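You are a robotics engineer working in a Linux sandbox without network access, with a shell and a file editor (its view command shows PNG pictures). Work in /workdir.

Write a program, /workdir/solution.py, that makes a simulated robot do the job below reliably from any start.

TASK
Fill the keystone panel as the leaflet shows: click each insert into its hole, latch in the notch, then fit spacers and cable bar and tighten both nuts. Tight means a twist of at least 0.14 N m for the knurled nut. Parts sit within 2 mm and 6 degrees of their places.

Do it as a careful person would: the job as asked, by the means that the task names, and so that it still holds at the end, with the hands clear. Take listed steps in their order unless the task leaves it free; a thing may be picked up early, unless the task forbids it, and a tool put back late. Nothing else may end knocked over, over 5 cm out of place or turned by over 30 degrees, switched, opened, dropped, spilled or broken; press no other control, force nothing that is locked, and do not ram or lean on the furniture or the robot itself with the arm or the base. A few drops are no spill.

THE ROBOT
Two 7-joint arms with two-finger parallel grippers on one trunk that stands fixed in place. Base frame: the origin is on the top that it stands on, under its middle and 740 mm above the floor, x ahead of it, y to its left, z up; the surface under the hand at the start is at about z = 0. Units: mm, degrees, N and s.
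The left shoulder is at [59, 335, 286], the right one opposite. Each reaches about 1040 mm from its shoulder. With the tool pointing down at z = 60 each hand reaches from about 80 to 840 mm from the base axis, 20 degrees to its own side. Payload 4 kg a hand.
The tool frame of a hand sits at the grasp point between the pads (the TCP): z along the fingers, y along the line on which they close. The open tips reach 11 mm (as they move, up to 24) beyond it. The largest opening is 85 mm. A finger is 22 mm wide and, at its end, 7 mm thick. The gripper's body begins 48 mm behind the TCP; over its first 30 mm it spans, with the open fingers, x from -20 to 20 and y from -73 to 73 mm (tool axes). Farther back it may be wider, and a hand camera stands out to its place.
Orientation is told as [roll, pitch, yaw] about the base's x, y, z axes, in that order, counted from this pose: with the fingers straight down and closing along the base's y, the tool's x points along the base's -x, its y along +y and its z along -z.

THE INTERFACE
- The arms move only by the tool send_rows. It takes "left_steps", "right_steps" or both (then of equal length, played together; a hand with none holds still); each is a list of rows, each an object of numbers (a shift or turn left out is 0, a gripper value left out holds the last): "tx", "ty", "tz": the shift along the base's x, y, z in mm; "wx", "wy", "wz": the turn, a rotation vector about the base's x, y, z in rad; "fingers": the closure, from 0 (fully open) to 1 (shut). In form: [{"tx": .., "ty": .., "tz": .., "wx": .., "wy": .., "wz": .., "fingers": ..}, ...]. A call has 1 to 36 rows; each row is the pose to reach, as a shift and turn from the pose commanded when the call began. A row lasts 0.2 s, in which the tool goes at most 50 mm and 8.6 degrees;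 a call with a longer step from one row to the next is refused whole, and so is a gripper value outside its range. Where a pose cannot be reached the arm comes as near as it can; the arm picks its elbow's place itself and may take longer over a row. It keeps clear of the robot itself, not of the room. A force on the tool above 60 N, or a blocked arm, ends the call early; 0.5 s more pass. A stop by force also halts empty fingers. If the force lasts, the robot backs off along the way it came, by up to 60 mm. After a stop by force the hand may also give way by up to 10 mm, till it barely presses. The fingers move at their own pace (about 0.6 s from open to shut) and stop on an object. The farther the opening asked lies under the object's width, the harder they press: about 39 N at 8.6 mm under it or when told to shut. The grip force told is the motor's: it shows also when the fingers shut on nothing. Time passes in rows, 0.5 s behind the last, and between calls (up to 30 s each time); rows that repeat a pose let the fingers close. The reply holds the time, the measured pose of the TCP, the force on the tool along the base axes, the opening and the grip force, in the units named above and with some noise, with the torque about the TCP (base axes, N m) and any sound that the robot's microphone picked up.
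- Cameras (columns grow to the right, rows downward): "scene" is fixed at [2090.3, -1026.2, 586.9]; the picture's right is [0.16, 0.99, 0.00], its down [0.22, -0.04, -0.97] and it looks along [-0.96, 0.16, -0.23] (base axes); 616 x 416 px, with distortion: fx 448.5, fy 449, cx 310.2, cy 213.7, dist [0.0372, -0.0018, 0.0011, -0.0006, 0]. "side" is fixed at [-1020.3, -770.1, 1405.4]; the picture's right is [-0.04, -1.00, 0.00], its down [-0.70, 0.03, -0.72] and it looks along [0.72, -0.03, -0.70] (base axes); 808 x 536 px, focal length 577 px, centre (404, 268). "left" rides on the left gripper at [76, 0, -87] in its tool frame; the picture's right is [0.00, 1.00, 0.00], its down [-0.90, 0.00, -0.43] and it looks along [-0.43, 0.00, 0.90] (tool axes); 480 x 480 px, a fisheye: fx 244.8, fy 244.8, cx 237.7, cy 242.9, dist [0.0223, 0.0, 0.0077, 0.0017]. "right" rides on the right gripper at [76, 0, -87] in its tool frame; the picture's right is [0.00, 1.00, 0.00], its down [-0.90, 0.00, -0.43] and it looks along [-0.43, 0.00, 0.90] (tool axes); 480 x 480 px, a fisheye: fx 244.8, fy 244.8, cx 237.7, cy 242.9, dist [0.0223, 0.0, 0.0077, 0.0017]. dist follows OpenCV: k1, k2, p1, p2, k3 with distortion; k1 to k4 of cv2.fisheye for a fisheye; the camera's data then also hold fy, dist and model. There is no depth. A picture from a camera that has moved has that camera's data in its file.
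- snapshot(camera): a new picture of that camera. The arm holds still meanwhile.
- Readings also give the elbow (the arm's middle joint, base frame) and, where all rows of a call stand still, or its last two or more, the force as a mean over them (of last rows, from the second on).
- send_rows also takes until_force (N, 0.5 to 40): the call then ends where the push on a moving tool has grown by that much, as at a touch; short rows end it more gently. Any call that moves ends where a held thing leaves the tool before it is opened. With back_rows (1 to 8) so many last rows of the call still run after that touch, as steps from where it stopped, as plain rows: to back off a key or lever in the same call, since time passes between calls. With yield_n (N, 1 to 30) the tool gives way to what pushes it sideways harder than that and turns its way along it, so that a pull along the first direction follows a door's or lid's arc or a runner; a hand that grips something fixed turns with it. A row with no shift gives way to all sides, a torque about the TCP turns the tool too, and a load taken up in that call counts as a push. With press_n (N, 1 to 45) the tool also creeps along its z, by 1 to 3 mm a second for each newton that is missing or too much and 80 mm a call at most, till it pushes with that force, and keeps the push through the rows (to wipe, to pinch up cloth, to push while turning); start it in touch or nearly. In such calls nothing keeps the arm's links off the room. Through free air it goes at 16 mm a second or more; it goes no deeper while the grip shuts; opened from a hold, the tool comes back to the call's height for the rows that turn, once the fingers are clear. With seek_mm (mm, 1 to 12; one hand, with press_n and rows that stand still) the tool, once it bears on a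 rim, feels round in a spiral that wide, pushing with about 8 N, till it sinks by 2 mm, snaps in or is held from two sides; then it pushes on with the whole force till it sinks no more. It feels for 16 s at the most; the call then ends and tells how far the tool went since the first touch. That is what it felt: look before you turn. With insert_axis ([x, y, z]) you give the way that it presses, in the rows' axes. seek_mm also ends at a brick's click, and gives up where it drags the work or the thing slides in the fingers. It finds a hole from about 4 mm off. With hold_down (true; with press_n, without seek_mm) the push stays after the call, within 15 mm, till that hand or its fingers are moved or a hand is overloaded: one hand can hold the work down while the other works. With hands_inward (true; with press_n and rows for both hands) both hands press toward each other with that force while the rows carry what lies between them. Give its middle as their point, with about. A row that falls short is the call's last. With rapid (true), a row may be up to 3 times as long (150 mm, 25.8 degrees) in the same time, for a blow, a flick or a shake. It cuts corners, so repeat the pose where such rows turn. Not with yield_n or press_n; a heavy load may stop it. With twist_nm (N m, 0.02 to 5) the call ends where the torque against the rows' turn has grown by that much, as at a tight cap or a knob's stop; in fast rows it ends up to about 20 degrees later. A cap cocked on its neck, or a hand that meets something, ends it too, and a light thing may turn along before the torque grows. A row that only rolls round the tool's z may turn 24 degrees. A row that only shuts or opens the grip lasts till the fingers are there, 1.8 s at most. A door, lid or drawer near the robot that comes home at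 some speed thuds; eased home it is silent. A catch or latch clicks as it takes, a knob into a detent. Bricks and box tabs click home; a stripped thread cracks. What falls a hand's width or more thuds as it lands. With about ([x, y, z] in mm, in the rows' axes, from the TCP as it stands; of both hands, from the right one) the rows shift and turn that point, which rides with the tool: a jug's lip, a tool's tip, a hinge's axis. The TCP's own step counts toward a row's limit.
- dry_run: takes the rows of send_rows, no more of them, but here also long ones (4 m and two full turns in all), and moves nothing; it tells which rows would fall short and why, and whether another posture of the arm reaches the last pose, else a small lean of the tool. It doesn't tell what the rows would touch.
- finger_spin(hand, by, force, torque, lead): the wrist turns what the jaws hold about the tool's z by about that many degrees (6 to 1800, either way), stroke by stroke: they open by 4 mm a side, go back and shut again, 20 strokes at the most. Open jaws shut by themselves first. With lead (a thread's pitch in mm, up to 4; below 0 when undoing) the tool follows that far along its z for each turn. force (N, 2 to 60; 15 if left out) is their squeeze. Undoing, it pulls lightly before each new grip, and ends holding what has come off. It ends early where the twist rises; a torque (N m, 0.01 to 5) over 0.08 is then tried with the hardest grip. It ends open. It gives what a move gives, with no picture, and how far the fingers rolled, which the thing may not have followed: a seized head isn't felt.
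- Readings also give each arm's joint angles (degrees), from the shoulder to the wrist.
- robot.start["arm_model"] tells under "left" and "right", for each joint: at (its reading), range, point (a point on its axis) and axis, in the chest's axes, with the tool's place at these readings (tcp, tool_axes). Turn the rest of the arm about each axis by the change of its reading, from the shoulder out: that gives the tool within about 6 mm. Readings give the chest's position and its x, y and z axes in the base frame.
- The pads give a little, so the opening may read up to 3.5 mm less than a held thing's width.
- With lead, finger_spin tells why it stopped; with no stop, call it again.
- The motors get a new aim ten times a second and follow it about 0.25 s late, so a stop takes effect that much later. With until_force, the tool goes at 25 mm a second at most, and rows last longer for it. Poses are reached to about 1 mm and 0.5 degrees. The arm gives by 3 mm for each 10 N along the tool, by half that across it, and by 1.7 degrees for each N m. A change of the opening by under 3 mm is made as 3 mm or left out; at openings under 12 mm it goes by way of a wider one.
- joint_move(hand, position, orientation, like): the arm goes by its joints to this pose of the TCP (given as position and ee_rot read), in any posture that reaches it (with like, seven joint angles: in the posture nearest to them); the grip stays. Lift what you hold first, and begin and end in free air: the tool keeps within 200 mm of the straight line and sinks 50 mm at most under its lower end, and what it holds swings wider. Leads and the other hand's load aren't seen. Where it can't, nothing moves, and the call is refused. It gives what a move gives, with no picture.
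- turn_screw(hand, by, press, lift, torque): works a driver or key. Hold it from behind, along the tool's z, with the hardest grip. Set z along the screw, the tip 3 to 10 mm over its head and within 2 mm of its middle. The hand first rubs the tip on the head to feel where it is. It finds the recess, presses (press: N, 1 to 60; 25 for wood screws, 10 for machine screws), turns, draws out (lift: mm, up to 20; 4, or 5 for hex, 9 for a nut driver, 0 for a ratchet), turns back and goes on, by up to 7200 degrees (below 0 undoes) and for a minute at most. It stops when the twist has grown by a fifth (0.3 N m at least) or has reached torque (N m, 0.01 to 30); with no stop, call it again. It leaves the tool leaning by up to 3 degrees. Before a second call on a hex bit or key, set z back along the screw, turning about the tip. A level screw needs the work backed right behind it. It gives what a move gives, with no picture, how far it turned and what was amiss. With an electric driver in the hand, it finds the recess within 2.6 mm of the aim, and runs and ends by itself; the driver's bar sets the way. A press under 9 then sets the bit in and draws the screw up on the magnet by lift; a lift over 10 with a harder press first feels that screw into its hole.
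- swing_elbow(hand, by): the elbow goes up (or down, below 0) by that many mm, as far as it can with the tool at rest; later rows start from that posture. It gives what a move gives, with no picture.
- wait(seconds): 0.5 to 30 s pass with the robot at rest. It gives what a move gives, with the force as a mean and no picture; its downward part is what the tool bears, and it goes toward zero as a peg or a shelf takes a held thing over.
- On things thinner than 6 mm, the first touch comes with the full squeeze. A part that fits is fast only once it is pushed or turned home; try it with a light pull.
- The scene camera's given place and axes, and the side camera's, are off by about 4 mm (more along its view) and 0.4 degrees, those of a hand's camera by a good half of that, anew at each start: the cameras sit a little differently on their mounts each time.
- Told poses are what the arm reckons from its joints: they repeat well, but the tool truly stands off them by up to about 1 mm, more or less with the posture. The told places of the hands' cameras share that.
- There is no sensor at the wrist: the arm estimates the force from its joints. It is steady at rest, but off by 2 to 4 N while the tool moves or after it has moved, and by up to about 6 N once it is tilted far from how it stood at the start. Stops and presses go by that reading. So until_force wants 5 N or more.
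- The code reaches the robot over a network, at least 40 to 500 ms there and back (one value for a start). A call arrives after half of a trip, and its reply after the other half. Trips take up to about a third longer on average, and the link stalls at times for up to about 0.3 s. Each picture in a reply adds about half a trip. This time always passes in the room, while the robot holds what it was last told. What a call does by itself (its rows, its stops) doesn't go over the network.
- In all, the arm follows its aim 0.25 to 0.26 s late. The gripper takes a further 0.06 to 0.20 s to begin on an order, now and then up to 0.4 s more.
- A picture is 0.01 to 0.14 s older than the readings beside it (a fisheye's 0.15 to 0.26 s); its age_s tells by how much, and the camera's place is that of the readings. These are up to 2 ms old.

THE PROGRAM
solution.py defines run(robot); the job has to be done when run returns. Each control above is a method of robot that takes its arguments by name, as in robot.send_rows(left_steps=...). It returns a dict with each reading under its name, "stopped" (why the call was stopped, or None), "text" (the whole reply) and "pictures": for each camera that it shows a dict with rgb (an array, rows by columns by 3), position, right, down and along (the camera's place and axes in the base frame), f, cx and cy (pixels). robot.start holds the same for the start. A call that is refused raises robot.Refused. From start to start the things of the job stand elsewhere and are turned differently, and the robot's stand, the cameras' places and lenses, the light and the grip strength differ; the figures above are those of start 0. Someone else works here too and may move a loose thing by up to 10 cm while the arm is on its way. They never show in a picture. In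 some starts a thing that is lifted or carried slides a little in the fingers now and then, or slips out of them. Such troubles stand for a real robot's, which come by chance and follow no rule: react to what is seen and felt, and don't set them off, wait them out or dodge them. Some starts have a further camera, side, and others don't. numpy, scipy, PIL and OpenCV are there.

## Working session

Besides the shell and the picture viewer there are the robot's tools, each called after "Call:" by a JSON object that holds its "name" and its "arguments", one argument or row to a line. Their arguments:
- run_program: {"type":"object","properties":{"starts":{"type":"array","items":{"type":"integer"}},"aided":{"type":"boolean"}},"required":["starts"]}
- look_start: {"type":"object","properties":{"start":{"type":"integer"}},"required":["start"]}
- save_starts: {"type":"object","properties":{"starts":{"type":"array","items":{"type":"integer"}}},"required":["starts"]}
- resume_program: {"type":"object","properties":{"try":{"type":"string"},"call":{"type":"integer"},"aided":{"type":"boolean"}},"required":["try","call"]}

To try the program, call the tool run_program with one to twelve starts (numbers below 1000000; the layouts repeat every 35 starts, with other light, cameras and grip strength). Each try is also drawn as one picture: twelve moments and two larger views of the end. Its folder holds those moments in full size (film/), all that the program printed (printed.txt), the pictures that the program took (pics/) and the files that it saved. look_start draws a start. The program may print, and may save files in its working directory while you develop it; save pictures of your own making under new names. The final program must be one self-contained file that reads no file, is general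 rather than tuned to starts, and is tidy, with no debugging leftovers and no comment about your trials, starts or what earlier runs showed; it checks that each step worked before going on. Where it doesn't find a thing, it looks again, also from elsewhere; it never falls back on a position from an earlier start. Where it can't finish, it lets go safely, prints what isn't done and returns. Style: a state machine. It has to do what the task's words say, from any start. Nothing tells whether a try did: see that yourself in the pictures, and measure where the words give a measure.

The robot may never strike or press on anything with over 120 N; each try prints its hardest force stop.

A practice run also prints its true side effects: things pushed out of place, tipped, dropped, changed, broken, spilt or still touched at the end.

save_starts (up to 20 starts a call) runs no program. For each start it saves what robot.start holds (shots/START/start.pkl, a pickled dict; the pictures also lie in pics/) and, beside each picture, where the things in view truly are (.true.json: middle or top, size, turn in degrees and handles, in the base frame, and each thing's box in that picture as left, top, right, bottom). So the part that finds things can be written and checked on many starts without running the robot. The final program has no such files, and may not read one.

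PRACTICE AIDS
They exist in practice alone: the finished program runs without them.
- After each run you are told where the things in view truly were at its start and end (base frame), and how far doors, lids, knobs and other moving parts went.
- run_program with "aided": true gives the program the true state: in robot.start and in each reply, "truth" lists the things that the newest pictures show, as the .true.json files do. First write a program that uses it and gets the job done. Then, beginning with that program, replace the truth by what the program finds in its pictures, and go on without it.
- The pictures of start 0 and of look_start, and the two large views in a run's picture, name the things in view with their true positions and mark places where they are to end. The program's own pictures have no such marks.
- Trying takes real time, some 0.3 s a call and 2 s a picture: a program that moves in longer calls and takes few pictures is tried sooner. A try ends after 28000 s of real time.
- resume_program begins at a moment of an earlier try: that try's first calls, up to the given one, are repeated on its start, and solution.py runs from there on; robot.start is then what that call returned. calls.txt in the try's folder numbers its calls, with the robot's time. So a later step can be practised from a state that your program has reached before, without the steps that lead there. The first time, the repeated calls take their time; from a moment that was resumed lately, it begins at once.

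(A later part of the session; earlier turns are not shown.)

Call:
{"name": "run_program", "arguments": {
  "starts": [246,247,248,250,251,252,254,259,261,266,269,275]
}}

```text
start 246: the program ran to its end; ended at 1605 s after 989 calls; force stops 0; side effects: none; picture: runs/044_start246/film.png
truly, at the start (base frame, mm): bar spacer middle [593.0, -161.0, 6.0], turned 180.0 degrees; bar spacer middle [792.0, -85.0, 20.0], turned -179.0 degrees; cable bar middle [470.0, 36.0, 26.0], turned 0.0 degrees; panel jack middle [748.0, 18.0, 23.0], turned -30.0 degrees; panel jack middle [243.0, 16.0, 23.0], turned 152.0 degrees; panel jack middle [330.0, -26.0, 31.0], turned 12.0 degrees; coax coupler middle [498.0, -26.0, 31.0], turned -5.0 degrees; panel jack middle [413.0, -25.0, 23.0], turned 110.0 degrees; panel jack middle [272.0, -98.0, 23.0], turned 101.0 degrees; panel jack middle [195.0, 21.0, 23.0], turned 179.0 degrees; blanking insert middle [303.0, -206.0, 9.0], turned 54.0 degrees; knurled nut middle [790.0, -13.0, 8.0], turned -179.0 degrees; knurled nut middle [703.0, -170.0, 8.0], turned 73.0 degrees; keystone panel leaflet middle [473.0, 188.0, 133.0], turned -2.0 degrees; keystone panel middle [470.0, -100.0, 41.0], turned 0.0 degrees; panel work board middle [470.0, -38.0, 14.0], turned 0.0 degrees
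truly, at the end (base frame, mm): bar spacer middle [358.0, -100.0, 36.0], turned -144.0 degrees; bar spacer middle [582.0, -101.0, 36.0], turned 174.0 degrees; cable bar middle [469.0, -101.0, 59.0], turned 0.0 degrees; panel jack middle [386.0, -100.0, 32.0], turned 1.0 degrees; panel jack middle [410.0, -100.0, 32.0], turned 0.0 degrees; panel jack middle [434.0, -100.0, 32.0], turned 0.0 degrees; coax coupler middle [458.0, -100.0, 32.0], turned 0.0 degrees; panel jack middle [482.0, -100.0, 32.0], turned 0.0 degrees; panel jack middle [506.0, -100.0, 32.0], turned 0.0 degrees; panel jack middle [530.0, -101.0, 32.0], turned 0.0 degrees; blanking insert middle [554.0, -101.0, 26.0], turned 0.0 degrees; knurled nut middle [582.0, -101.0, 69.0], turned -152.0 degrees; knurled nut middle [358.0, -100.0, 69.0], turned 74.0 degrees; panel work board middle [470.0, -38.0, 14.0], turned 0.0 degrees; keystone panel middle [470.0, -100.0, 41.0], turned 0.0 degrees; keystone panel leaflet middle [473.0, 188.0, 133.0], turned -2.0 degrees
LOCATE: the red jack is not where it was last seen
PICK: the right arm was stopped as it rose: stopped in row 4 (right hand): the held thing left the tool; the commanded pose is now the measured one
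The panel is filled and both nuts are tight.

start 247: the program ran to its end; ended at 2016 s after 1093 calls; force stops 0; side effects: none; picture: runs/044_start247/film.png
truly, at the start (base frame, mm): bar spacer middle [383.0, -172.0, 20.0], turned -6.0 degrees; bar spacer middle [755.0, -130.0, 34.0], turned -53.0 degrees; cable bar middle [470.0, 36.0, 26.0], turned 0.0 degrees; panel jack middle [422.0, -160.0, 9.0], turned 46.0 degrees; panel jack middle [204.0, -171.0, 9.0], turned -152.0 degrees; panel jack middle [330.0, -26.0, 31.0], turned 12.0 degrees; coax coupler middle [498.0, -26.0, 31.0], turned -5.0 degrees; panel jack middle [316.0, 30.0, 23.0], turned -120.0 degrees; panel jack middle [694.0, 32.0, 23.0], turned -110.0 degrees; panel jack middle [241.0, 41.0, 23.0], turned -168.0 degrees; blanking insert middle [125.0, -103.0, 9.0], turned -129.0 degrees; knurled nut middle [647.0, -12.0, 22.0], turned -130.0 degrees; knurled nut middle [771.0, 24.0, 8.0], turned 77.0 degrees; keystone panel leaflet middle [470.0, 193.0, 133.0], turned -1.0 degrees; keystone panel middle [470.0, -100.0, 41.0], turned 0.0 degrees; panel work board middle [470.0, -38.0, 14.0], turned 0.0 degrees
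truly, at the end (base frame, mm): bar spacer middle [357.0, -99.0, 36.0], turned 8.0 degrees; bar spacer middle [582.0, -101.0, 36.0], turned -38.0 degrees; cable bar middle [470.0, -100.0, 59.0], turned -1.0 degrees; panel jack middle [386.0, -100.0, 32.0], turned -1.0 degrees; panel jack middle [410.0, -100.0, 32.0], turned -1.0 degrees; panel jack middle [434.0, -100.0, 33.0], turned -1.0 degrees; coax coupler middle [458.0, -100.0, 32.0], turned -1.0 degrees; panel jack middle [482.0, -100.0, 32.0], turned -1.0 degrees; panel jack middle [506.0, -101.0, 32.0], turned 0.0 degrees; panel jack middle [530.0, -101.0, 32.0], turned 0.0 degrees; blanking insert middle [554.0, -101.0, 26.0], turned -1.0 degrees; knurled nut middle [358.0, -99.0, 69.0], turned -145.0 degrees; knurled nut middle [582.0, -101.0, 69.0], turned 54.0 degrees; panel work board middle [470.0, -38.0, 14.0], turned 0.0 degrees; keystone panel middle [470.0, -100.0, 41.0], turned 0.0 degrees; keystone panel leaflet middle [470.0, 193.0, 133.0], turned -1.0 degrees
SET_DOWN: the right arm was stopped: stopped in row 8 (right hand): the held thing left the tool; the commanded pose is now the measured one
SET_DOWN: the right arm was stopped: stopped in row 14 (right hand): the held thing left the tool; the commanded pose is now the measured one
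PICK: the right arm was stopped as it rose: stopped in row 4 (right hand): the held thing left the tool; the commanded pose is now the measured one
The panel is filled and both nuts are tight.

start 248: the program ran to its end; ended at 1586 s after 1036 calls; force stops 0; side effects: none; picture: runs/044_start248/film.png
truly, at the start (base frame, mm): bar spacer middle [664.0, -146.0, 20.0], turned -15.0 degrees; bar spacer middle [520.0, -191.0, 20.0], turned 25.0 degrees; cable bar middle [470.0, 36.0, 26.0], turned 0.0 degrees; panel jack middle [678.0, 31.0, 23.0], turned -59.0 degrees; panel jack middle [276.0, -10.0, 23.0], turned 116.0 degrees; panel jack middle [330.0, -26.0, 31.0], turned 12.0 degrees; coax coupler middle [498.0, -26.0, 31.0], turned -5.0 degrees; panel jack middle [207.0, -166.0, 9.0], turned -43.0 degrees; panel jack middle [721.0, -80.0, 23.0], turned -92.0 degrees; panel jack middle [146.0, -61.0, 9.0], turned 119.0 degrees; blanking insert middle [562.0, -189.0, 9.0], turned -49.0 degrees; knurled nut middle [714.0, -36.0, 22.0], turned -174.0 degrees; knurled nut middle [793.0, -94.0, 8.0], turned 38.0 degrees; keystone panel leaflet middle [466.0, 190.0, 133.0], turned -4.0 degrees; keystone panel middle [470.0, -100.0, 41.0], turned 0.0 degrees; panel work board middle [470.0, -38.0, 14.0], turned 0.0 degrees
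truly, at the end (base frame, mm): bar spacer middle [581.0, -101.0, 36.0], turned -16.0 degrees; bar spacer middle [357.0, -100.0, 36.0], turned 38.0 degrees; cable bar middle [470.0, -101.0, 59.0], turned 0.0 degrees; panel jack middle [386.0, -100.0, 32.0], turned 0.0 degrees; panel jack middle [410.0, -100.0, 32.0], turned 0.0 degrees; panel jack middle [434.0, -100.0, 32.0], turned -1.0 degrees; coax coupler middle [458.0, -100.0, 32.0], turned -1.0 degrees; panel jack middle [482.0, -100.0, 32.0], turned -1.0 degrees; panel jack middle [506.0, -101.0, 33.0], turned -1.0 degrees; panel jack middle [530.0, -101.0, 32.0], turned 0.0 degrees; blanking insert middle [554.0, -101.0, 26.0], turned 0.0 degrees; knurled nut middle [358.0, -100.0, 69.0], turned 102.0 degrees; knurled nut middle [582.0, -101.0, 69.0], turned 53.0 degrees; panel work board middle [470.0, -38.0, 14.0], turned 0.0 degrees; keystone panel middle [470.0, -100.0, 41.0], turned 0.0 degrees; keystone panel leaflet middle [466.0, 190.0, 133.0], turned -4.0 degrees
SET_DOWN: something is in the way of the purple jack
The panel is filled and both nuts are tight.

start 250: the program ran to its end; ended at 1862 s after 1058 calls; force stops 0; side effects: none; picture: runs/044_start250/film.png
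truly, at the start (base frame, mm): bar spacer middle [741.0, 7.0, 20.0], turned -112.0 degrees; bar spacer middle [695.0, -53.0, 34.0], turned 82.0 degrees; cable bar middle [420.0, 36.0, 26.0], turned 0.0 degrees; panel jack middle [362.0, -199.0, 9.0], turned 11.0 degrees; panel jack middle [245.0, 3.0, 23.0], turned 171.0 degrees; panel jack middle [280.0, -26.0, 31.0], turned 12.0 degrees; coax coupler middle [448.0, -26.0, 31.0], turned -5.0 degrees; panel jack middle [502.0, -168.0, 9.0], turned -35.0 degrees; panel jack middle [683.0, -155.0, 15.0], turned -58.0 degrees; panel jack middle [643.0, 7.0, 23.0], turned -22.0 degrees; blanking insert middle [160.0, -18.0, 23.0], turned 73.0 degrees; knurled nut middle [665.0, 49.0, 22.0], turned 177.0 degrees; knurled nut middle [601.0, -183.0, 8.0], turned -23.0 degrees; keystone panel leaflet middle [401.0, 190.0, 133.0], turned -1.0 degrees; panel work board middle [420.0, -38.0, 14.0], turned 0.0 degrees; keystone panel middle [420.0, -100.0, 41.0], turned 0.0 degrees
truly, at the end (base frame, mm): bar spacer middle [533.0, -99.0, 36.0], turned -111.0 degrees; bar spacer middle [308.0, -101.0, 36.0], turned 96.0 degrees; cable bar middle [421.0, -100.0, 59.0], turned 0.0 degrees; panel jack middle [336.0, -101.0, 32.0], turned 0.0 degrees; panel jack middle [360.0, -101.0, 32.0], turned 0.0 degrees; panel jack middle [384.0, -100.0, 33.0], turned 0.0 degrees; coax coupler middle [408.0, -100.0, 32.0], turned 0.0 degrees; panel jack middle [432.0, -100.0, 32.0], turned 1.0 degrees; panel jack middle [457.0, -100.0, 33.0], turned 0.0 degrees; panel jack middle [480.0, -100.0, 32.0], turned 1.0 degrees; blanking insert middle [504.0, -100.0, 26.0], turned 1.0 degrees; knurled nut middle [532.0, -99.0, 69.0], turned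 133.0 degrees; knurled nut middle [308.0, -101.0, 69.0], turned -21.0 degrees; keystone panel middle [420.0, -100.0, 41.0], turned 0.0 degrees; panel work board middle [420.0, -38.0, 14.0], turned 0.0 degrees; keystone panel leaflet middle [401.0, 190.0, 133.0], turned -1.0 degrees
ALIGN: the orange jack slid in the fingers
ALIGN: the right arm was stopped: stopped in row 11 (right hand): the held thing left the tool; the commanded pose is now the measured one
The panel is filled and both nuts are tight.

start 251: the program ran to its end; ended at 1525 s after 938 calls; force stops 0; side effects: none; picture: runs/044_start251/film.png
truly, at the start (base frame, mm): bar spacer middle [623.0, 50.0, 34.0], turned -95.0 degrees; bar spacer middle [738.0, 53.0, 34.0], turned -135.0 degrees; cable bar middle [470.0, 36.0, 26.0], turned 0.0 degrees; panel jack middle [413.0, -210.0, 9.0], turned -16.0 degrees; panel jack middle [188.0, -36.0, 23.0], turned 177.0 degrees; panel jack middle [330.0, -26.0, 31.0], turned 12.0 degrees; coax coupler middle [498.0, -26.0, 31.0], turned -5.0 degrees; panel jack middle [127.0, -111.0, 9.0], turned 35.0 degrees; panel jack middle [714.0, -7.0, 23.0], turned -141.0 degrees; panel jack middle [675.0, -1.0, 23.0], turned -114.0 degrees; blanking insert middle [549.0, -1.0, 23.0], turned 90.0 degrees; knurled nut middle [646.0, -163.0, 8.0], turned 168.0 degrees; knurled nut middle [700.0, -148.0, 9.0], turned -151.0 degrees; keystone panel leaflet middle [432.0, 177.0, 133.0], turned -1.0 degrees; keystone panel middle [470.0, -100.0, 41.0], turned 0.0 degrees; panel work board middle [470.0, -38.0, 14.0], turned 0.0 degrees
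truly, at the end (base frame, mm): bar spacer middle [358.0, -99.0, 36.0], turned -66.0 degrees; bar spacer middle [582.0, -100.0, 36.0], turned -132.0 degrees; cable bar middle [470.0, -100.0, 59.0], turned 0.0 degrees; panel jack middle [386.0, -100.0, 32.0], turned -1.0 degrees; panel jack middle [410.0, -100.0, 32.0], turned 0.0 degrees; panel jack middle [434.0, -100.0, 32.0], turned 0.0 degrees; coax coupler middle [458.0, -100.0, 32.0], turned 0.0 degrees; panel jack middle [482.0, -100.0, 32.0], turned 0.0 degrees; panel jack middle [506.0, -100.0, 32.0], turned -1.0 degrees; panel jack middle [530.0, -100.0, 32.0], turned 0.0 degrees; blanking insert middle [554.0, -100.0, 26.0], turned 0.0 degrees; knurled nut middle [358.0, -100.0, 69.0], turned 162.0 degrees; knurled nut middle [582.0, -100.0, 69.0], turned -139.0 degrees; keystone panel middle [470.0, -100.0, 41.0], turned 0.0 degrees; panel work board middle [470.0, -38.0, 14.0], turned 0.0 degrees; keystone panel leaflet middle [432.0, 177.0, 133.0], turned -1.0 degrees
truly, parts that move: brown shipping carton front bottom flap turns from 90 (shut) to 0 (open) degrees: 0 at the start, 0 to 0 on the way, 0 at the end; brown shipping carton left bottom flap turns from 90 (shut) to 0 (open) degrees: 0 at the start, 0 to 0 on the way, 0 at the end; brown shipping carton back bottom flap turns from 90 (shut) to 0 (open) degrees: 0 at the start, 0 to 0 on the way, 0 at the end; brown shipping carton right bottom flap turns from 90 (shut) to 0 (open) degrees: -0 at the start, -0 to -0 on the way, -0 at the end
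ALIGN: the right arm was stopped: stopped in row 8 (right hand): the held thing left the tool; the commanded pose is now the measured one
The panel is filled and both nuts are tight.

start 252: the program ran to its end; ended at 978 s after 673 calls; force stops 0; side effects: none; picture: runs/044_start252/film.png
truly, at the start (base frame, mm): bar spacer middle [449.0, -10.0, 34.0], turned -110.0 degrees; bar spacer middle [719.0, -13.0, 20.0], turned 96.0 degrees; cable bar middle [370.0, 36.0, 26.0], turned 0.0 degrees; panel jack middle [213.0, -162.0, 9.0], turned 135.0 degrees; panel jack middle [124.0, 47.0, 23.0], turned 130.0 degrees; panel jack middle [230.0, -26.0, 31.0], turned 12.0 degrees; coax coupler middle [398.0, -26.0, 31.0], turned -5.0 degrees; panel jack middle [438.0, -173.0, 9.0], turned -28.0 degrees; panel jack middle [197.0, 24.0, 23.0], turned -169.0 degrees; panel jack middle [484.0, -16.0, 23.0], turned 0.0 degrees; blanking insert middle [63.0, -12.0, 11.0], turned 150.0 degrees; knurled nut middle [714.0, -75.0, 8.0], turned -70.0 degrees; knurled nut middle [641.0, 5.0, 22.0], turned -153.0 degrees; keystone panel leaflet middle [370.0, 170.0, 133.0], turned 0.0 degrees; keystone panel middle [370.0, -100.0, 41.0], turned 0.0 degrees; panel work board middle [370.0, -38.0, 14.0], turned 0.0 degrees
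truly, at the end (base frame, mm): bar spacer middle [449.0, -10.0, 34.0], turned -110.0 degrees; bar spacer middle [719.0, -13.0, 20.0], turned 96.0 degrees; cable bar middle [370.0, 36.0, 26.0], turned 0.0 degrees; panel jack middle [286.0, -101.0, 32.0], turned 0.0 degrees; panel jack middle [310.0, -101.0, 32.0], turned 0.0 degrees; panel jack middle [334.0, -101.0, 32.0], turned 0.0 degrees; coax coupler middle [358.0, -101.0, 32.0], turned 0.0 degrees; panel jack middle [382.0, -101.0, 33.0], turned 0.0 degrees; panel jack middle [407.0, -101.0, 32.0], turned 0.0 degrees; panel jack middle [430.0, -101.0, 32.0], turned 0.0 degrees; blanking insert middle [63.0, -12.0, 11.0], turned 150.0 degrees; knurled nut middle [714.0, -75.0, 8.0], turned -70.0 degrees; knurled nut middle [641.0, 5.0, 22.0], turned -153.0 degrees; keystone panel middle [370.0, -100.0, 41.0], turned 0.0 degrees; panel work board middle [370.0, -38.0, 14.0], turned 0.0 degrees; keystone panel leaflet middle [370.0, 170.0, 133.0], turned 0.0 degrees
LOCATE: the blue jack is not where it was last seen
There is no way to take the blanking insert for now.
There is no way to take the blanking insert for now.
There is no way to take the blanking insert for now.
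There is no way to take the blanking insert for now.
Not done: blanking insert, spacer, spacer, cable bar, nut, nut

start 254: the program ran to its end; ended at 1771 s after 933 calls; force stops 0; side effects: none; picture: runs/044_start254/film.png
truly, at the start (base frame, mm): bar spacer middle [627.0, -74.0, 34.0], turned 166.0 degrees; bar spacer middle [797.0, -88.0, 20.0], turned -22.0 degrees; cable bar middle [470.0, 36.0, 26.0], turned 0.0 degrees; panel jack middle [724.0, -12.0, 23.0], turned 70.0 degrees; panel jack middle [276.0, 20.0, 23.0], turned -42.0 degrees; panel jack middle [330.0, -26.0, 31.0], turned 12.0 degrees; coax coupler middle [498.0, -26.0, 31.0], turned -5.0 degrees; panel jack middle [416.0, -191.0, 9.0], turned 41.0 degrees; panel jack middle [619.0, -37.0, 23.0], turned -163.0 degrees; panel jack middle [686.0, -71.0, 23.0], turned -106.0 degrees; blanking insert middle [219.0, -21.0, 23.0], turned 65.0 degrees; knurled nut middle [789.0, -49.0, 8.0], turned 33.0 degrees; knurled nut middle [646.0, -149.0, 8.0], turned -74.0 degrees; keystone panel leaflet middle [436.0, 178.0, 133.0], turned 0.0 degrees; keystone panel middle [470.0, -100.0, 41.0], turned 0.0 degrees; panel work board middle [470.0, -38.0, 14.0], turned 0.0 degrees
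truly, at the end (base frame, mm): bar spacer middle [358.0, -99.0, 36.0], turned -179.0 degrees; bar spacer middle [582.0, -101.0, 36.0], turned -20.0 degrees; cable bar middle [470.0, -100.0, 59.0], turned -1.0 degrees; panel jack middle [386.0, -100.0, 32.0], turned 0.0 degrees; panel jack middle [410.0, -100.0, 32.0], turned 0.0 degrees; panel jack middle [434.0, -100.0, 32.0], turned 0.0 degrees; coax coupler middle [458.0, -100.0, 32.0], turned 0.0 degrees; panel jack middle [482.0, -100.0, 32.0], turned 0.0 degrees; panel jack middle [506.0, -100.0, 32.0], turned 0.0 degrees; panel jack middle [530.0, -101.0, 32.0], turned 0.0 degrees; blanking insert middle [554.0, -101.0, 26.0], turned 0.0 degrees; knurled nut middle [582.0, -101.0, 69.0], turned -23.0 degrees; knurled nut middle [358.0, -99.0, 69.0], turned -79.0 degrees; panel work board middle [470.0, -38.0, 14.0], turned 0.0 degrees; keystone panel middle [470.0, -100.0, 41.0], turned 0.0 degrees; keystone panel leaflet middle [436.0, 178.0, 133.0], turned 0.0 degrees
The panel is filled and both nuts are tight.

start 259: the program ran to its end; ended at 2062 s after 1233 calls; force stops 0; side effects: none; picture: runs/044_start259/film.png
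truly, at the start (base frame, mm): bar spacer middle [261.0, -466.0, 20.0], turned 107.0 degrees; bar spacer middle [395.0, -517.0, 34.0], turned 134.0 degrees; cable bar middle [322.0, -201.0, 26.0], turned -45.0 degrees; panel jack middle [375.0, -550.0, 9.0], turned -25.0 degrees; panel jack middle [-16.0, -145.0, 9.0], turned 65.0 degrees; panel jack middle [179.0, -146.0, 31.0], turned -33.0 degrees; coax coupler middle [298.0, -265.0, 31.0], turned -50.0 degrees; panel jack middle [179.0, -45.0, 23.0], turned -104.0 degrees; panel jack middle [348.0, -510.0, 9.0], turned 165.0 degrees; panel jack middle [124.0, -279.0, 9.0], turned 120.0 degrees; blanking insert middle [216.0, -89.0, 23.0], turned -142.0 degrees; knurled nut middle [495.0, -457.0, 8.0], turned -52.0 degrees; knurled nut middle [333.0, -299.0, 22.0], turned 160.0 degrees; keystone panel leaflet middle [412.0, -79.0, 133.0], turned -44.0 degrees; keystone panel middle [226.0, -297.0, 41.0], turned -45.0 degrees; panel work board middle [270.0, -253.0, 14.0], turned -45.0 degrees
truly, at the end (base frame, mm): bar spacer middle [147.0, -218.0, 36.0], turned 160.0 degrees; bar spacer middle [305.0, -376.0, 36.0], turned 149.0 degrees; cable bar middle [226.0, -297.0, 59.0], turned -45.0 degrees; panel jack middle [167.0, -238.0, 32.0], turned -45.0 degrees; panel jack middle [184.0, -254.0, 33.0], turned -45.0 degrees; panel jack middle [201.0, -272.0, 32.0], turned -45.0 degrees; coax coupler middle [218.0, -289.0, 32.0], turned -45.0 degrees; panel jack middle [235.0, -305.0, 32.0], turned -45.0 degrees; panel jack middle [252.0, -323.0, 33.0], turned -45.0 degrees; panel jack middle [269.0, -339.0, 33.0], turned -45.0 degrees; blanking insert middle [286.0, -356.0, 26.0], turned -45.0 degrees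; knurled nut middle [306.0, -376.0, 69.0], turned -57.0 degrees; knurled nut middle [147.0, -218.0, 69.0], turned 116.0 degrees; panel work board middle [270.0, -253.0, 14.0], turned -45.0 degrees; keystone panel middle [226.0, -297.0, 41.0], turned -45.0 degrees; keystone panel leaflet middle [412.0, -79.0, 133.0], turned -44.0 degrees
LOCATE: the nut is not where it was last seen
The panel is filled and both nuts are tight.

start 261: the program ran to its end; ended at 1496 s after 963 calls; force stops 0; side effects: none; picture: runs/044_start261/film.png
truly, at the start (base frame, mm): bar spacer middle [396.0, -6.0, 34.0], turned -133.0 degrees; bar spacer middle [595.0, -193.0, 20.0], turned 77.0 degrees; cable bar middle [470.0, 36.0, 26.0], turned 0.0 degrees; panel jack middle [715.0, -51.0, 23.0], turned -7.0 degrees; panel jack middle [170.0, -158.0, 9.0], turned -149.0 degrees; panel jack middle [330.0, -26.0, 31.0], turned 12.0 degrees; coax coupler middle [498.0, -26.0, 31.0], turned -5.0 degrees; panel jack middle [553.0, -165.0, 9.0], turned -35.0 degrees; panel jack middle [414.0, -50.0, 23.0], turned 150.0 degrees; panel jack middle [274.0, 42.0, 23.0], turned -86.0 degrees; blanking insert middle [423.0, -160.0, 9.0], turned -5.0 degrees; knurled nut middle [652.0, -153.0, 10.0], turned -20.0 degrees; knurled nut middle [787.0, -31.0, 8.0], turned -18.0 degrees; keystone panel leaflet middle [440.0, 188.0, 133.0], turned -1.0 degrees; keystone panel middle [470.0, -100.0, 41.0], turned 0.0 degrees; panel work board middle [470.0, -38.0, 14.0], turned 0.0 degrees
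truly, at the end (base frame, mm): bar spacer middle [358.0, -99.0, 36.0], turned -136.0 degrees; bar spacer middle [581.0, -100.0, 36.0], turned 94.0 degrees; cable bar middle [469.0, -99.0, 59.0], turned 0.0 degrees; panel jack middle [386.0, -100.0, 32.0], turned 0.0 degrees; panel jack middle [410.0, -100.0, 32.0], turned 0.0 degrees; panel jack middle [434.0, -100.0, 32.0], turned 0.0 degrees; coax coupler middle [458.0, -100.0, 32.0], turned 0.0 degrees; panel jack middle [482.0, -100.0, 32.0], turned -1.0 degrees; panel jack middle [506.0, -101.0, 32.0], turned 0.0 degrees; panel jack middle [530.0, -101.0, 32.0], turned -1.0 degrees; blanking insert middle [554.0, -101.0, 26.0], turned -1.0 degrees; knurled nut middle [358.0, -100.0, 69.0], turned 116.0 degrees; knurled nut middle [582.0, -101.0, 69.0], turned -90.0 degrees; panel work board middle [470.0, -38.0, 14.0], turned 0.0 degrees; keystone panel middle [470.0, -100.0, 41.0], turned 0.0 degrees; keystone panel leaflet middle [440.0, 188.0, 133.0], turned -1.0 degrees
LOCATE: the green jack is not where it was last seen
The panel is filled and both nuts are tight.

start 266: the program ran to its end; ended at 1516 s after 860 calls; force stops 0; side effects: none; picture: runs/044_start266/film.png
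truly, at the start (base frame, mm): bar spacer middle [626.0, 26.0, 34.0], turned -9.0 degrees; bar spacer middle [733.0, -183.0, 20.0], turned 16.0 degrees; cable bar middle [470.0, 36.0, 26.0], turned 0.0 degrees; panel jack middle [519.0, -153.0, 9.0], turned 6.0 degrees; panel jack middle [273.0, -192.0, 9.0], turned -158.0 degrees; panel jack middle [330.0, -26.0, 31.0], turned 12.0 degrees; coax coupler middle [498.0, -26.0, 31.0], turned -5.0 degrees; panel jack middle [575.0, -11.0, 23.0], turned -28.0 degrees; panel jack middle [732.0, -1.0, 23.0], turned -115.0 degrees; panel jack middle [206.0, -187.0, 9.0], turned -22.0 degrees; blanking insert middle [200.0, -3.0, 23.0], turned -176.0 degrees; knurled nut middle [813.0, -111.0, 8.0], turned 117.0 degrees; knurled nut middle [690.0, -130.0, 22.0], turned -126.0 degrees; keystone panel leaflet middle [474.0, 189.0, 133.0], turned 4.0 degrees; keystone panel middle [470.0, -100.0, 41.0], turned 0.0 degrees; panel work board middle [470.0, -38.0, 14.0], turned 0.0 degrees
truly, at the end (base frame, mm): bar spacer middle [357.0, -99.0, 36.0], turned -10.0 degrees; bar spacer middle [581.0, -100.0, 36.0], turned 31.0 degrees; cable bar middle [469.0, -99.0, 59.0], turned 0.0 degrees; panel jack middle [386.0, -100.0, 32.0], turned -1.0 degrees; panel jack middle [410.0, -100.0, 32.0], turned 0.0 degrees; panel jack middle [434.0, -100.0, 32.0], turned -1.0 degrees; coax coupler middle [458.0, -100.0, 32.0], turned 0.0 degrees; panel jack middle [482.0, -100.0, 33.0], turned 0.0 degrees; panel jack middle [506.0, -101.0, 32.0], turned 0.0 degrees; panel jack middle [530.0, -101.0, 32.0], turned 0.0 degrees; blanking insert middle [554.0, -101.0, 26.0], turned -1.0 degrees; knurled nut middle [582.0, -101.0,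 69.0], turned 61.0 degrees; knurled nut middle [358.0, -99.0, 69.0], turned -138.0 degrees; keystone panel middle [470.0, -100.0, 41.0], turned 0.0 degrees; panel work board middle [470.0, -38.0, 14.0], turned 0.0 degrees; keystone panel leaflet middle [474.0, 189.0, 133.0], turned 4.0 degrees
The panel is filled and both nuts are tight.

start 269: the program ran to its end; ended at 1913 s after 1240 calls; force stops 0; side effects: none; picture: runs/044_start269/film.png
truly, at the start (base frame, mm): bar spacer middle [376.0, -570.0, 20.0], turned 57.0 degrees; bar spacer middle [433.0, -399.0, 34.0], turned -164.0 degrees; cable bar middle [393.0, -271.0, 26.0], turned -45.0 degrees; panel jack middle [513.0, -559.0, 23.0], turned -63.0 degrees; panel jack middle [39.0, -246.0, 9.0], turned -126.0 degrees; panel jack middle [250.0, -217.0, 31.0], turned -33.0 degrees; coax coupler middle [369.0, -335.0, 31.0], turned -50.0 degrees; panel jack middle [228.0, -118.0, 23.0], turned 159.0 degrees; panel jack middle [139.0, -213.0, 23.0], turned -71.0 degrees; panel jack middle [213.0, -176.0, 23.0], turned -176.0 degrees; blanking insert middle [312.0, -293.0, 23.0], turned 56.0 degrees; knurled nut middle [554.0, -601.0, 8.0], turned -103.0 degrees; knurled nut middle [557.0, -462.0, 22.0], turned -87.0 degrees; keystone panel leaflet middle [493.0, -149.0, 133.0], turned -50.0 degrees; keystone panel middle [297.0, -368.0, 41.0], turned -45.0 degrees; panel work board middle [341.0, -324.0, 14.0], turned -45.0 degrees
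truly, at the end (base frame, mm): bar spacer middle [376.0, -447.0, 36.0], turned 71.0 degrees; bar spacer middle [218.0, -288.0, 36.0], turned -164.0 degrees; cable bar middle [297.0, -367.0, 59.0], turned -45.0 degrees; panel jack middle [238.0, -308.0, 32.0], turned -45.0 degrees; panel jack middle [254.0, -325.0, 32.0], turned -44.0 degrees; panel jack middle [271.0, -342.0, 32.0], turned -46.0 degrees; coax coupler middle [288.0, -359.0, 32.0], turned -45.0 degrees; panel jack middle [305.0, -376.0, 33.0], turned -45.0 degrees; panel jack middle [322.0, -393.0, 33.0], turned -45.0 degrees; panel jack middle [339.0, -410.0, 32.0], turned -45.0 degrees; blanking insert middle [356.0, -427.0, 26.0], turned -45.0 degrees; knurled nut middle [376.0, -447.0, 69.0], turned -111.0 degrees; knurled nut middle [218.0, -288.0, 69.0], turned -169.0 degrees; panel work board middle [341.0, -324.0, 14.0], turned -45.0 degrees; keystone panel middle [297.0, -368.0, 41.0], turned -45.0 degrees; keystone panel leaflet middle [493.0, -149.0, 133.0], turned -50.0 degrees
The green jack may not be quite home.
SET_DOWN: the left arm was stopped: stopped in row 7 (left hand): the held thing left the tool; the commanded pose is now the measured one
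ALIGN: the right arm was stopped: stopped in row 5 (right hand): the held thing left the tool; the commanded pose is now the measured one
PICK: the right arm was stopped as it rose: stopped in row 4 (right hand): the held thing left the tool; the commanded pose is now the measured one
The panel is filled and both nuts are tight.

start 275: the program ran to its end; ended at 1782 s after 1049 calls; force stops 0; side effects: none; picture: runs/044_start275/film.png
truly, at the start (base frame, mm): bar spacer middle [586.0, -395.0, 34.0], turned 102.0 degrees; bar spacer middle [350.0, -486.0, 20.0], turned -135.0 degrees; cable bar middle [393.0, -201.0, 26.0], turned -45.0 degrees; panel jack middle [308.0, -381.0, 9.0], turned -48.0 degrees; panel jack middle [42.0, -142.0, 9.0], turned -112.0 degrees; panel jack middle [250.0, -146.0, 31.0], turned -33.0 degrees; coax coupler middle [369.0, -265.0, 31.0], turned -50.0 degrees; panel jack middle [90.0, -186.0, 9.0], turned -82.0 degrees; panel jack middle [399.0, -509.0, 9.0], turned 166.0 degrees; panel jack middle [78.0, -81.0, 17.0], turned 75.0 degrees; blanking insert middle [154.0, -91.0, 23.0], turned -85.0 degrees; knurled nut middle [418.0, -455.0, 22.0], turned -141.0 degrees; knurled nut middle [317.0, -464.0, 8.0], turned -6.0 degrees; keystone panel leaflet middle [501.0, -101.0, 133.0], turned -43.0 degrees; keystone panel middle [297.0, -297.0, 41.0], turned -45.0 degrees; panel work board middle [341.0, -253.0, 14.0], turned -45.0 degrees
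truly, at the end (base frame, mm): bar spacer middle [377.0, -377.0, 36.0], turned 112.0 degrees; bar spacer middle [219.0, -218.0, 36.0], turned -87.0 degrees; cable bar middle [298.0, -298.0, 59.0], turned -45.0 degrees; panel jack middle [238.0, -238.0, 32.0], turned -45.0 degrees; panel jack middle [255.0, -255.0, 32.0], turned -45.0 degrees; panel jack middle [272.0, -272.0, 32.0], turned -45.0 degrees; coax coupler middle [289.0, -289.0, 32.0], turned -45.0 degrees; panel jack middle [305.0, -306.0, 32.0], turned -45.0 degrees; panel jack middle [322.0, -323.0, 32.0], turned -45.0 degrees; panel jack middle [339.0, -340.0, 32.0], turned -47.0 degrees; blanking insert middle [356.0, -357.0, 26.0], turned -46.0 degrees; knurled nut middle [376.0, -377.0, 69.0], turned -175.0 degrees; knurled nut middle [218.0, -218.0, 69.0], turned 42.0 degrees; panel work board middle [341.0, -253.0, 14.0], turned -45.0 degrees; keystone panel middle [297.0, -297.0, 41.0], turned -45.0 degrees; keystone panel leaflet middle [501.0, -101.0, 133.0], turned -43.0 degrees
LOCATE: the blanking insert is not where it was last seen
The panel is filled and both nuts are tight.
```

View /workdir/runs/044_start252/film.png

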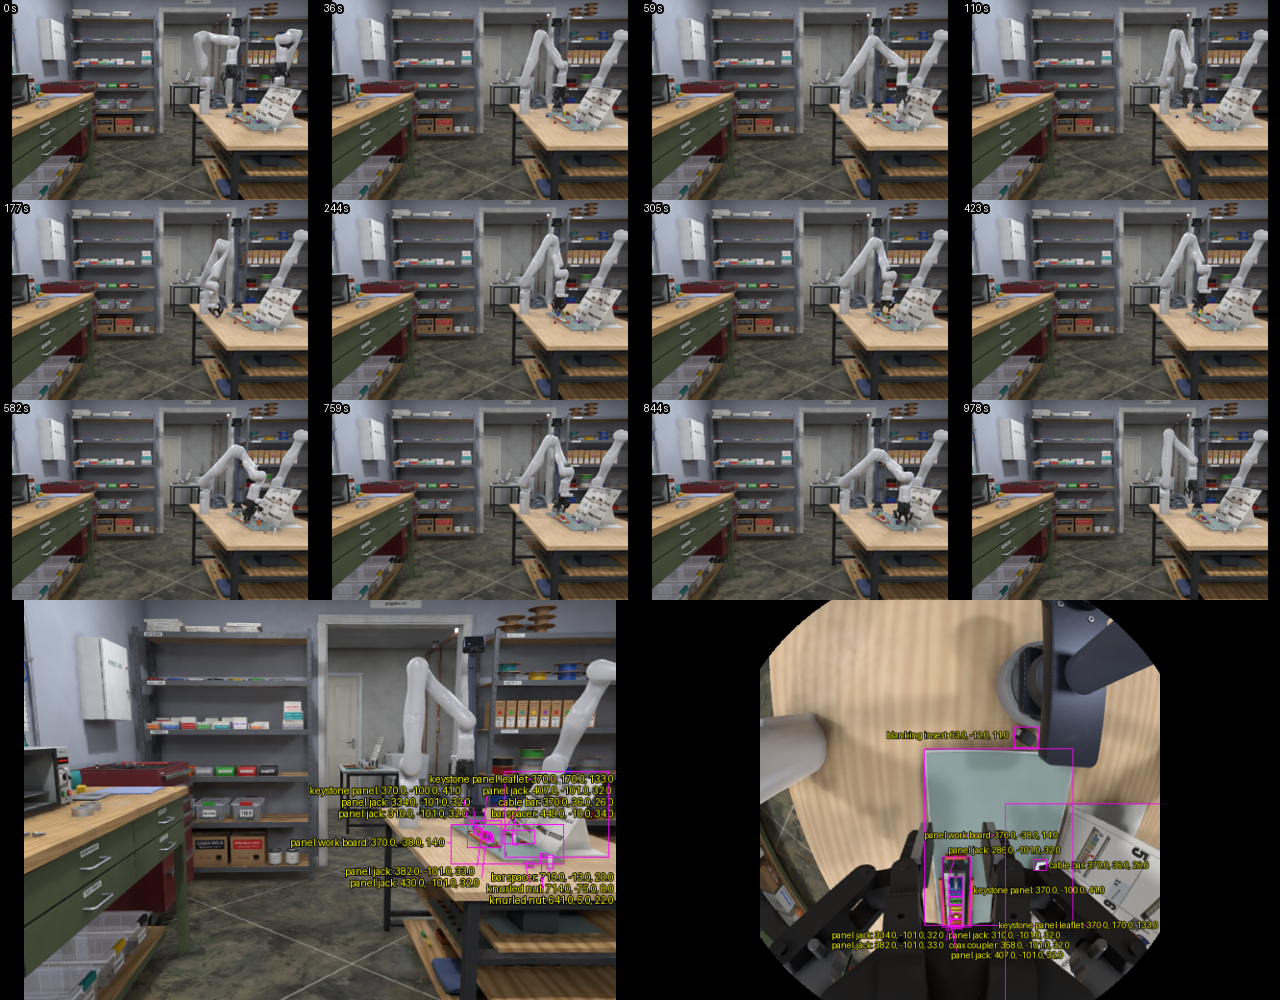

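```bash
cd /workdir && cp solution.py /tmp/solution_044.py && rm -rf /tmp/src_044 && cp -r src /tmp/src_044 && wc -l src/*.py && cat src/50_plan.py
```

```text
   143 src/00_geometry.py
    72 src/10_fixture.py
   180 src/12_shapes.py
   113 src/20_camera.py
    81 src/22_fitting.py
    39 src/24_panel.py
   150 src/26_parts.py
   114 src/28_survey.py
   456 src/40_arm.py
   277 src/50_plan.py
   580 src/60_job.py
  2205 total


# ---------------------------------------------------------------- planning how to take a part and where to put it

FITTED, UPRIGHT, LYING, UPSIDE_DOWN = range(4)      # how many more moves a part needs
TILTS = (-45, -40, -35, -25, -15, -8, 0, 8, 15, 25, 35, 40, 45, 50, 55, 58)
PAD_HALF_WIDTH, GROUND_MARGIN = 11.0, 1.5
TIP_POINT = np.array([0, 0, TIP])
SHOVING_GAPS = ((0, -7), (30, 15), (17, -15.5), (25, -19.5))    # with the TCP's place ahead of the face that pushes


@dataclass
class Move:
    """Taking a part up at one stance and letting it go at another."""
    side: str
    pick: np.ndarray
    held: Pose          # the part in the tool frame
    width: float
    opening: float
    outcome: int
    cost: float
    swing: float = 0.0  # how far the tilt changes on the way
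    place: np.ndarray = None
    above_pick: np.ndarray = None
    above_place: np.ndarray = None
    way: np.ndarray = None
    undone: bool = False    # whether the part is on its way back to where it was taken


def closings(kind, pose, step):
    """Yields the yaws at which jaws can close on a part, each with the attitude that they force on it."""
    if kind.is_round:
        level = np.cross(UP, pose.R[:, 2]) if abs(pose.R[2, 2]) < 0.98 else np.array([1.0, 0, 0])
    else:
        level = min(pose.R.T[:2], key=lambda axis: abs(axis[2]))
    for yaw in heading(level) + np.arange(0, 360, step):
        across = turn(z=yaw)[:, 1]
        own = across @ pose.R
        faces = unit([own * [1, 1, 0], own * UP] if kind.is_round else np.diag(own))
        face = pose.R @ max(faces, key=lambda face: face @ own)
        aligning = unit(np.cross(face, across)) * np.radians(angle_between(face, across))
        yield yaw, Rotation.from_rotvec(aligning).as_matrix() @ pose.R


def swings(kind, yaw, attitude):
    """Yields the changes of tilt after which a held part can be set down, each with how it then rests."""
    ahead, across, _ = -turn(z=yaw).T
    endwise = abs(attitude[:, 2] @ across) > 0.5
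    if endwise and kind.is_round:
        yield 0.0, LYING
        return
    axis = attitude[:, 0 if endwise else 2]
    outcomes = [LYING] * 4 if endwise else [UPRIGHT, LYING, UPRIGHT if kind is SPACER_KIND else UPSIDE_DOWN, LYING]
    for quarter, outcome in enumerate(outcomes):
        swing = wrap(np.degrees(np.arctan2(axis @ ahead, axis[2])) - 90 * quarter)
        yield swing, outcome
        if kind is NUT_KIND and outcome == LYING and abs(swing) > 60:
            yield swing - 10 * np.sign(swing), outcome


def width_of(kind, held):
    """How wide a held part is between the pads."""
    across = np.abs(held.R[1])
    return np.hypot(*across[:2]) * kind.size[0] + across[2] * kind.size[2] if kind.is_round else across @ kind.size


class Planner:
    """Finds the moves that bring one part nearer to its seat."""

    def __init__(self, kind, seat, panel, boxes, arm_costs, thorough=False):
        self.kind, self.seat, self.panel, self.arm_costs, self.thorough = kind, seat, panel, arm_costs, thorough
        self.room, self.hands, self.openings = Room(boxes), {}, {}
        spots = panel(grid(np.arange(-260, 261, 20), (56, 78, 100), [BOARD_TOP]))
        self.standing = Room([box for box in boxes if box.corners()[:, 2].max() > BOARD_TOP + 1])
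        free = self.standing.distance(spots, 45)
        self.spots = spots[free > 25]
        onward = np.min([self.easiest(arm, self.spots + 30 * UP) + self.easiest(arm, seat.p + 40 * UP)
                         for arm in SHOULDERS], axis=0)
        self.spot_costs = ((45 - free[free > 25]) / 14) ** 2 + np.minimum(onward, 8) / 2 \
            + np.linalg.norm(self.spots - seat.p, axis=1) / 120

    def fitting_tilts(self):
        return (0,) if self.kind is NUT_KIND else (0, -7, 7, -13, 13)

    def easiest(self, side, places):
        """The least strain with which an arm holds a part upright over the places."""
        yaws = heading(places - SHOULDERS[side]) + 180
        return np.min([strain(side, stances_with(np.zeros(3), places, yaws, tilt)) for tilt in self.fitting_tilts()], 0)

    def opening_at(self, side, stance, width, least=0.0):
        """The widest opening with which the hand can come down to the stance and close there, or None."""
        key = (side, *stance.round(1), round(width), round(least))
        if key not in self.openings:
            clear = (gap for gap in max(width, least) + np.array([12, 7]) if self.is_clear(side, stance, gap))
            self.openings[key] = next(clear, None) if self.is_clear(side, stance, width) else None
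        return self.openings[key]

    def hand(self, side, gap):
        key = side, round(gap)
        self.hands[key] = self.hands.get(key) or Hand(*key)
        return self.hands[key]

    def is_clear(self, side, stance, gap):
        clearance = self.hand(side, gap).clearance(self.room, raised(stance, np.array([0, 3, 15, 35])))
        return np.all(clearance > [0.5, 1.5, 1.5, 1.5])

    def moves(self, pose, outcomes, sides=SHOULDERS):
        """Yields moves with one of the outcomes for a part with that pose, the best first.

        Each has a clear way, and leaves the part where a move with a better outcome can follow.
        """
        for move in self.candidates(pose, outcomes, sides):
            tool, top = tool_pose(move.pick), self.kind.box(pose).corners()[:, 2].max()
            move.above_pick = raised(move.pick, max(top - tool(TIP_POINT)[2], 5) + 18)
            move.above_place = raised(move.place, 30 + (self.kind.mouth - self.seat.p[2]) * (move.outcome == FITTED))
            hand = Hand(move.side, move.width, [self.kind.box(move.held)])
            task = hand, self.room, move.above_pick, move.above_place, winding(move.side, move.pick)
            move.way = next(itertools.chain(ways(*task), detours(*task)), None)
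            if move.way is None: log('no way', move.side, move.outcome, level=2)  # dev
            if move.way is not None and (move.outcome == FITTED or next(
                    self.moves(tool_pose(move.place) @ move.held, [move.outcome - 1]), None)):
                yield move

    def candidates(self, pose, outcomes, sides):
        if FITTED in outcomes:
            yield from itertools.islice(self.fitting_moves(pose, sides), 8)
        grips = [grip for outcome in set(outcomes) - {FITTED} if self.kind is not BAR_KIND
                 for grip in itertools.islice(self.grips(pose, outcome, sides), 8)]
        for grip in sorted(grips, key=lambda grip: grip.cost + 5 * grip.outcome):
            yield from self.with_places(grip)[:3]

    def fitting_moves(self, pose, sides=SHOULDERS):
        """Yields the moves that take an upright part to its seat, the best first."""
        kind, axis = self.kind, pose.R[:, 2]
        if (abs(axis[2]) if kind is SPACER_KIND else axis[2]) < np.cos(np.radians(10)):
            return
        pose = about_middle(kind, turn(z=self.seat.yaw if kind.is_round else pose.yaw), pose(kind.middle))
        turns = np.arange(0, 360, 15) if kind.is_round else (0, 180)
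        twists = turns if kind.is_round or kind is BAR_KIND else [0]
        own, twist, tilt = grid(turns, twists, self.fitting_tilts()).T
        tips = np.multiply.outer(np.maximum(kind.tips, Ground(self.panel).height(pose.p) + GROUND_MARGIN - pose.p[2])
                                 + PAD_HALF_WIDTH * np.abs(np.sin(np.radians(tilt))), UP)
        picks = stances_with(TIP_POINT, pose(tips), pose.yaw + own, tilt)
        places = stances_with(TIP_POINT, self.seat(tips), self.seat.yaw + own + twist, tilt)
        costs = np.array([strain(side, picks) + strain(side, places) + self.arm_costs[side]
                          + np.abs(winding(side, picks) - winding(side, places)) / 90 + (tilt / 8) ** 2
                          + np.abs(winding(side, places)) / 180 for side in SHOULDERS])
        for side, k, cost in by_cost(costs, sides):
            opening = self.opening_at(side, picks[k], kind.size[1])
            if opening and self.opening_at(side, places[k], kind.size[1]):
                spun = Pose(turn(z=-twist[k]))
                yield Move(side, picks[k], tool_pose(picks[k]).inverse @ pose @ spun, kind.size[1], opening, FITTED,
                           cost, place=places[k])

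    def grips(self, pose, outcome, sides=SHOULDERS):
        """Yields the ways to take a part so that it can be set down with that outcome, roughly the best first."""
        kind, middle = self.kind, pose(self.kind.middle)
        step, tilts, count = (7.5, range(-45, 59, 5), 2500) if self.thorough else (15, TILTS, 200)
        options = [(attitude, yaw, tilt, swing, pose.angle_to(Pose(attitude)))
                   for yaw, attitude in closings(kind, pose, step)
                   for swing, result in swings(kind, yaw, attitude) if result == outcome
                   for tilt in tilts if TILTS[0] - 1 <= tilt + swing <= TILTS[-1] + 1]
        if not options:
            return
        yaw, tilt, swing, skew = np.array([option[1:] for option in options]).T
        stances = stances_with(TIP_POINT - 5 * UP, middle, yaw, tilt)
        costs = np.array([strain(side, stances) + self.arm_costs[side] + (skew / 9) ** 2
                          + (tilt / 60) ** 2 + ((tilt + swing) / 60) ** 2 for side in SHOULDERS])
        for side, k, cost in itertools.islice(by_cost(costs, sides), count):
            aligned = about_middle(kind, options[k][0], middle)
            span = 2 * np.abs((pose(kind.shape.points) - middle) @ turn(z=yaw[k])[:, 1]).max()
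            width = width_of(kind, tool_pose(stances[k]).inverse @ aligned)
            dip = width / 2 * np.sin(np.radians(skew[k]))
            for pick, hold in self.finger_places(side, aligned, stances[k], swing[k], width, max(span - 3, width), dip):
                opening = self.opening_at(side, pick, width, span - 3)
                if opening:
                    yield Move(side, pick, tool_pose(pick).inverse @ aligned, width, opening, outcome,
                               cost + 8 * max(0.55 - hold, 0), swing[k])
                    break

    def finger_places(self, side, pose, stance, swing, width, span, dip):
        """The best few stances of that yaw and tilt, each with the share of a part that the pads cover.

        Until the jaws have levelled a leaning part, one of its faces lies lower by the dip.
        """
        kind, axes, middle, hand = self.kind, tool_axes(stance), pose(self.kind.middle), self.hand(side, span + 7)
        if hand.clearance(self.room, stance, 9) < -16:
            return []
        core = (pose(kind.core()) - middle - dip * UP) @ axes
        tips = grid(np.arange(-12, 12.1, 1.5), [0], np.arange(-10, 20, 0.75))
        later = tool_axes(stance + [0, 0, 0, 0, swing])
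        covered = (np.abs(core[:, 0] - tips[:, None, 0]) < PAD_HALF_WIDTH - 1) & (core[:, 2] < tips[:, None, 2])
        hold = covered.mean(1)
        room_later = tips @ later[2] - PAD_HALF_WIDTH * abs(later[2, 0]) + drop(kind, later @ axes.T @ pose.R)
        tips, hold = (values[(hold > 0.2) & (room_later > GROUND_MARGIN)] for values in (tips, hold))
        if not len(tips):
            return []
        edges = [(x, y, 0) for x in (-11, -4, 4, 11) for y in (width / 2, span / 2 + 10.5)] \
            + [(x, y, z) for x in (-11, 11) for y in (width / 2, span / 2 + 17) for z in (-9, -15, -22)]
        edges = np.vstack([edges, np.multiply(edges, (1, -1, 1))])
        clear = self.room.distance(middle + (tips[:, None] + edges) @ axes.T, 4).min(1)
        stances = stances_with(TIP_POINT, middle + tips @ axes.T, *stance[3:])
        order = np.argsort(-hold * (1 + 0.08 * clear - 0.005 * np.abs(tips[:, 0])))
        order = order[((clear > GROUND_MARGIN) & np.isfinite(strain(side, stances)))[order]]
        if self.thorough and len(order):
            order = order[::len(order) // 24 + 1]
            order = order[hand.clearance(self.room, stances[order], 2) > 1]
        return [(stances[k], hold[k]) for k in order[::len(order) // 3 + 1]]

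    def with_places(self, grip):
        """The grip with places on the board from which the part can go on, the best first."""
        side, tilt, moves = grip.side, grip.pick[4] + grip.swing, []
        height = drop(self.kind, tool_axes(np.array([0, 0, 0, 0, tilt])) @ grip.held.R)
        for yaw in self.panel.yaw + np.arange(0, 360, 15):
            places = stances_with(grip.held(self.kind.middle), self.spots + height * UP, yaw, tilt)
            turning = np.abs(winding(side, places) - winding(side, grip.pick))
            costs = self.spot_costs + strain(side, places) + turning / 150
            clear = (k for k in np.argsort(costs)[:8] if np.isfinite(costs[k])
                     and self.opening_at(side, places[k], grip.width) == grip.width + 12)
            for k in itertools.islice(clear, 1):
                pose = tool_pose(places[k]) @ grip.held
                sequels = self.fitting_moves(pose) if grip.outcome == UPRIGHT else self.grips(pose, grip.outcome - 1)
                if onward := next(sequels, None):
                    moves.append(replace(grip, place=places[k], cost=grip.cost + costs[k] + onward.cost))
        return sorted(moves, key=lambda move: move.cost)

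    def presses(self):
        """Yields side and stance for the shut fingertips to press on the middle of a seated insert, the best first."""
        own, tilt = grid(range(0, 360, 90), self.fitting_tilts()).T
        stances = stances_with(TIP_POINT, self.seat(self.kind.top), self.seat.yaw + own, tilt)
        stances[:, :3] += PAD_HALF_WIDTH * np.sign(tilt)[:, None] * tool_axes(stances)[..., 0]
        costs = np.array([strain(side, stances) + self.arm_costs[side] + np.abs(winding(side, stances)) / 180
                          + (tilt != 0) * np.where(own % 180, 4, 12) + (tilt / 8) ** 2 for side in SHOULDERS])
        for side, k, _ in by_cost(costs, SHOULDERS):
            if self.is_clear(side, stances[k], 0):
                yield side, stances[k]

    def shifts(self, pose):
        """The free ways in which a part can slide, those that lead farthest into the open first."""
        skin, shares = self.kind.box(pose).skin(5) + 2 * UP, np.linspace(0, 1, 8)[:, None]
        touching = min(self.room.distance(skin).min(), 0) - 1
        bearings = pose.yaw + np.arange(0, 360, 90) if self.kind is BAR_KIND else self.panel.yaw + np.arange(0, 360, 30)
        shifts = [turn(z=bearing) @ [length, 0, 0] for bearing, length in grid(bearings, (25, 40, 55))]
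        middle = pose(self.kind.middle) * [1, 1, 0] + BOARD_TOP * UP
        free = [shift for shift in shifts if self.room.distance(skin[:, None] + shares * shift).min() > touching]
        return sorted(free, key=lambda shift: abs(np.linalg.norm(shift) - self.kind.size[0] / 4) / 12
                      - self.standing.distance(middle + shift, 35))

    def shoves(self, pose):
        """Yields side, opening, start and end of ways to push a part into the open with a finger, the best first."""
        kind, box = self.kind, self.kind.box(pose)
        skin, body = box.skin(5), Room([box])
        for shift, along in itertools.product(self.shifts(pose), (0, -60, 60, -110, 110) if kind is BAR_KIND else [0]):
            centre, (ahead, aside, _) = pose(kind.middle + [along, 0, 0]), turn(z=heading(shift)).T
            facing = skin[np.abs((skin - centre) @ aside) < PAD_HALF_WIDTH]
            face = centre + ahead * (((facing - centre) @ ahead).min() - 1.5)
            heights = np.arange(facing[:, 2].min() + GROUND_MARGIN, facing[:, 2].max() - 2, 1.5)
            height, yaw, tilt = grid(heights, heading(shift) + np.array([-90, 90]), (0, -10, 10)).T
            for gap, offset in SHOVING_GAPS:
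                starts = stances_with(TIP_POINT, (face + offset * ahead) * [1, 1, 0] + np.outer(height, UP), yaw, tilt)
                ends, hands = starts + np.r_[shift, 0, 0], {side: self.hand(side, gap) for side in SHOULDERS}
                fits = np.minimum(*(hands["right"].clearance(room, starts) for room in (self.room, body))) > 0.3
                costs = np.array([strain(side, starts) + strain(side, ends) + np.abs(tilt) / 10 + height / 4
                                  + np.abs(winding(side, starts)) / 180 + self.arm_costs[side] for side in SHOULDERS])
                for side, k, _ in by_cost(np.where(fits, costs, np.inf), SHOULDERS):
                    way = subdivided([raised(starts[k], 40), starts[k], ends[k], raised(ends[k], 40)], 6, 5)
                    hand = hands[side]
                    if hand.clearance(self.room, way).min() > 0.3 and hand.clearance(body, way[:7]).min() > 0.3:
                        yield side, gap, starts[k], ends[k]


def by_cost(costs, sides):
    """Yields side, index and cost for the finite costs of those sides; they come in one row for each arm."""
    costs = np.where([[side in sides] for side in SHOULDERS], costs, np.inf)
    for flat in np.argsort(costs, axis=None)[:np.isfinite(costs).sum()]:
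        row, k = divmod(flat, costs.shape[1])
        yield list(SHOULDERS)[row], k, costs[row, k]
```

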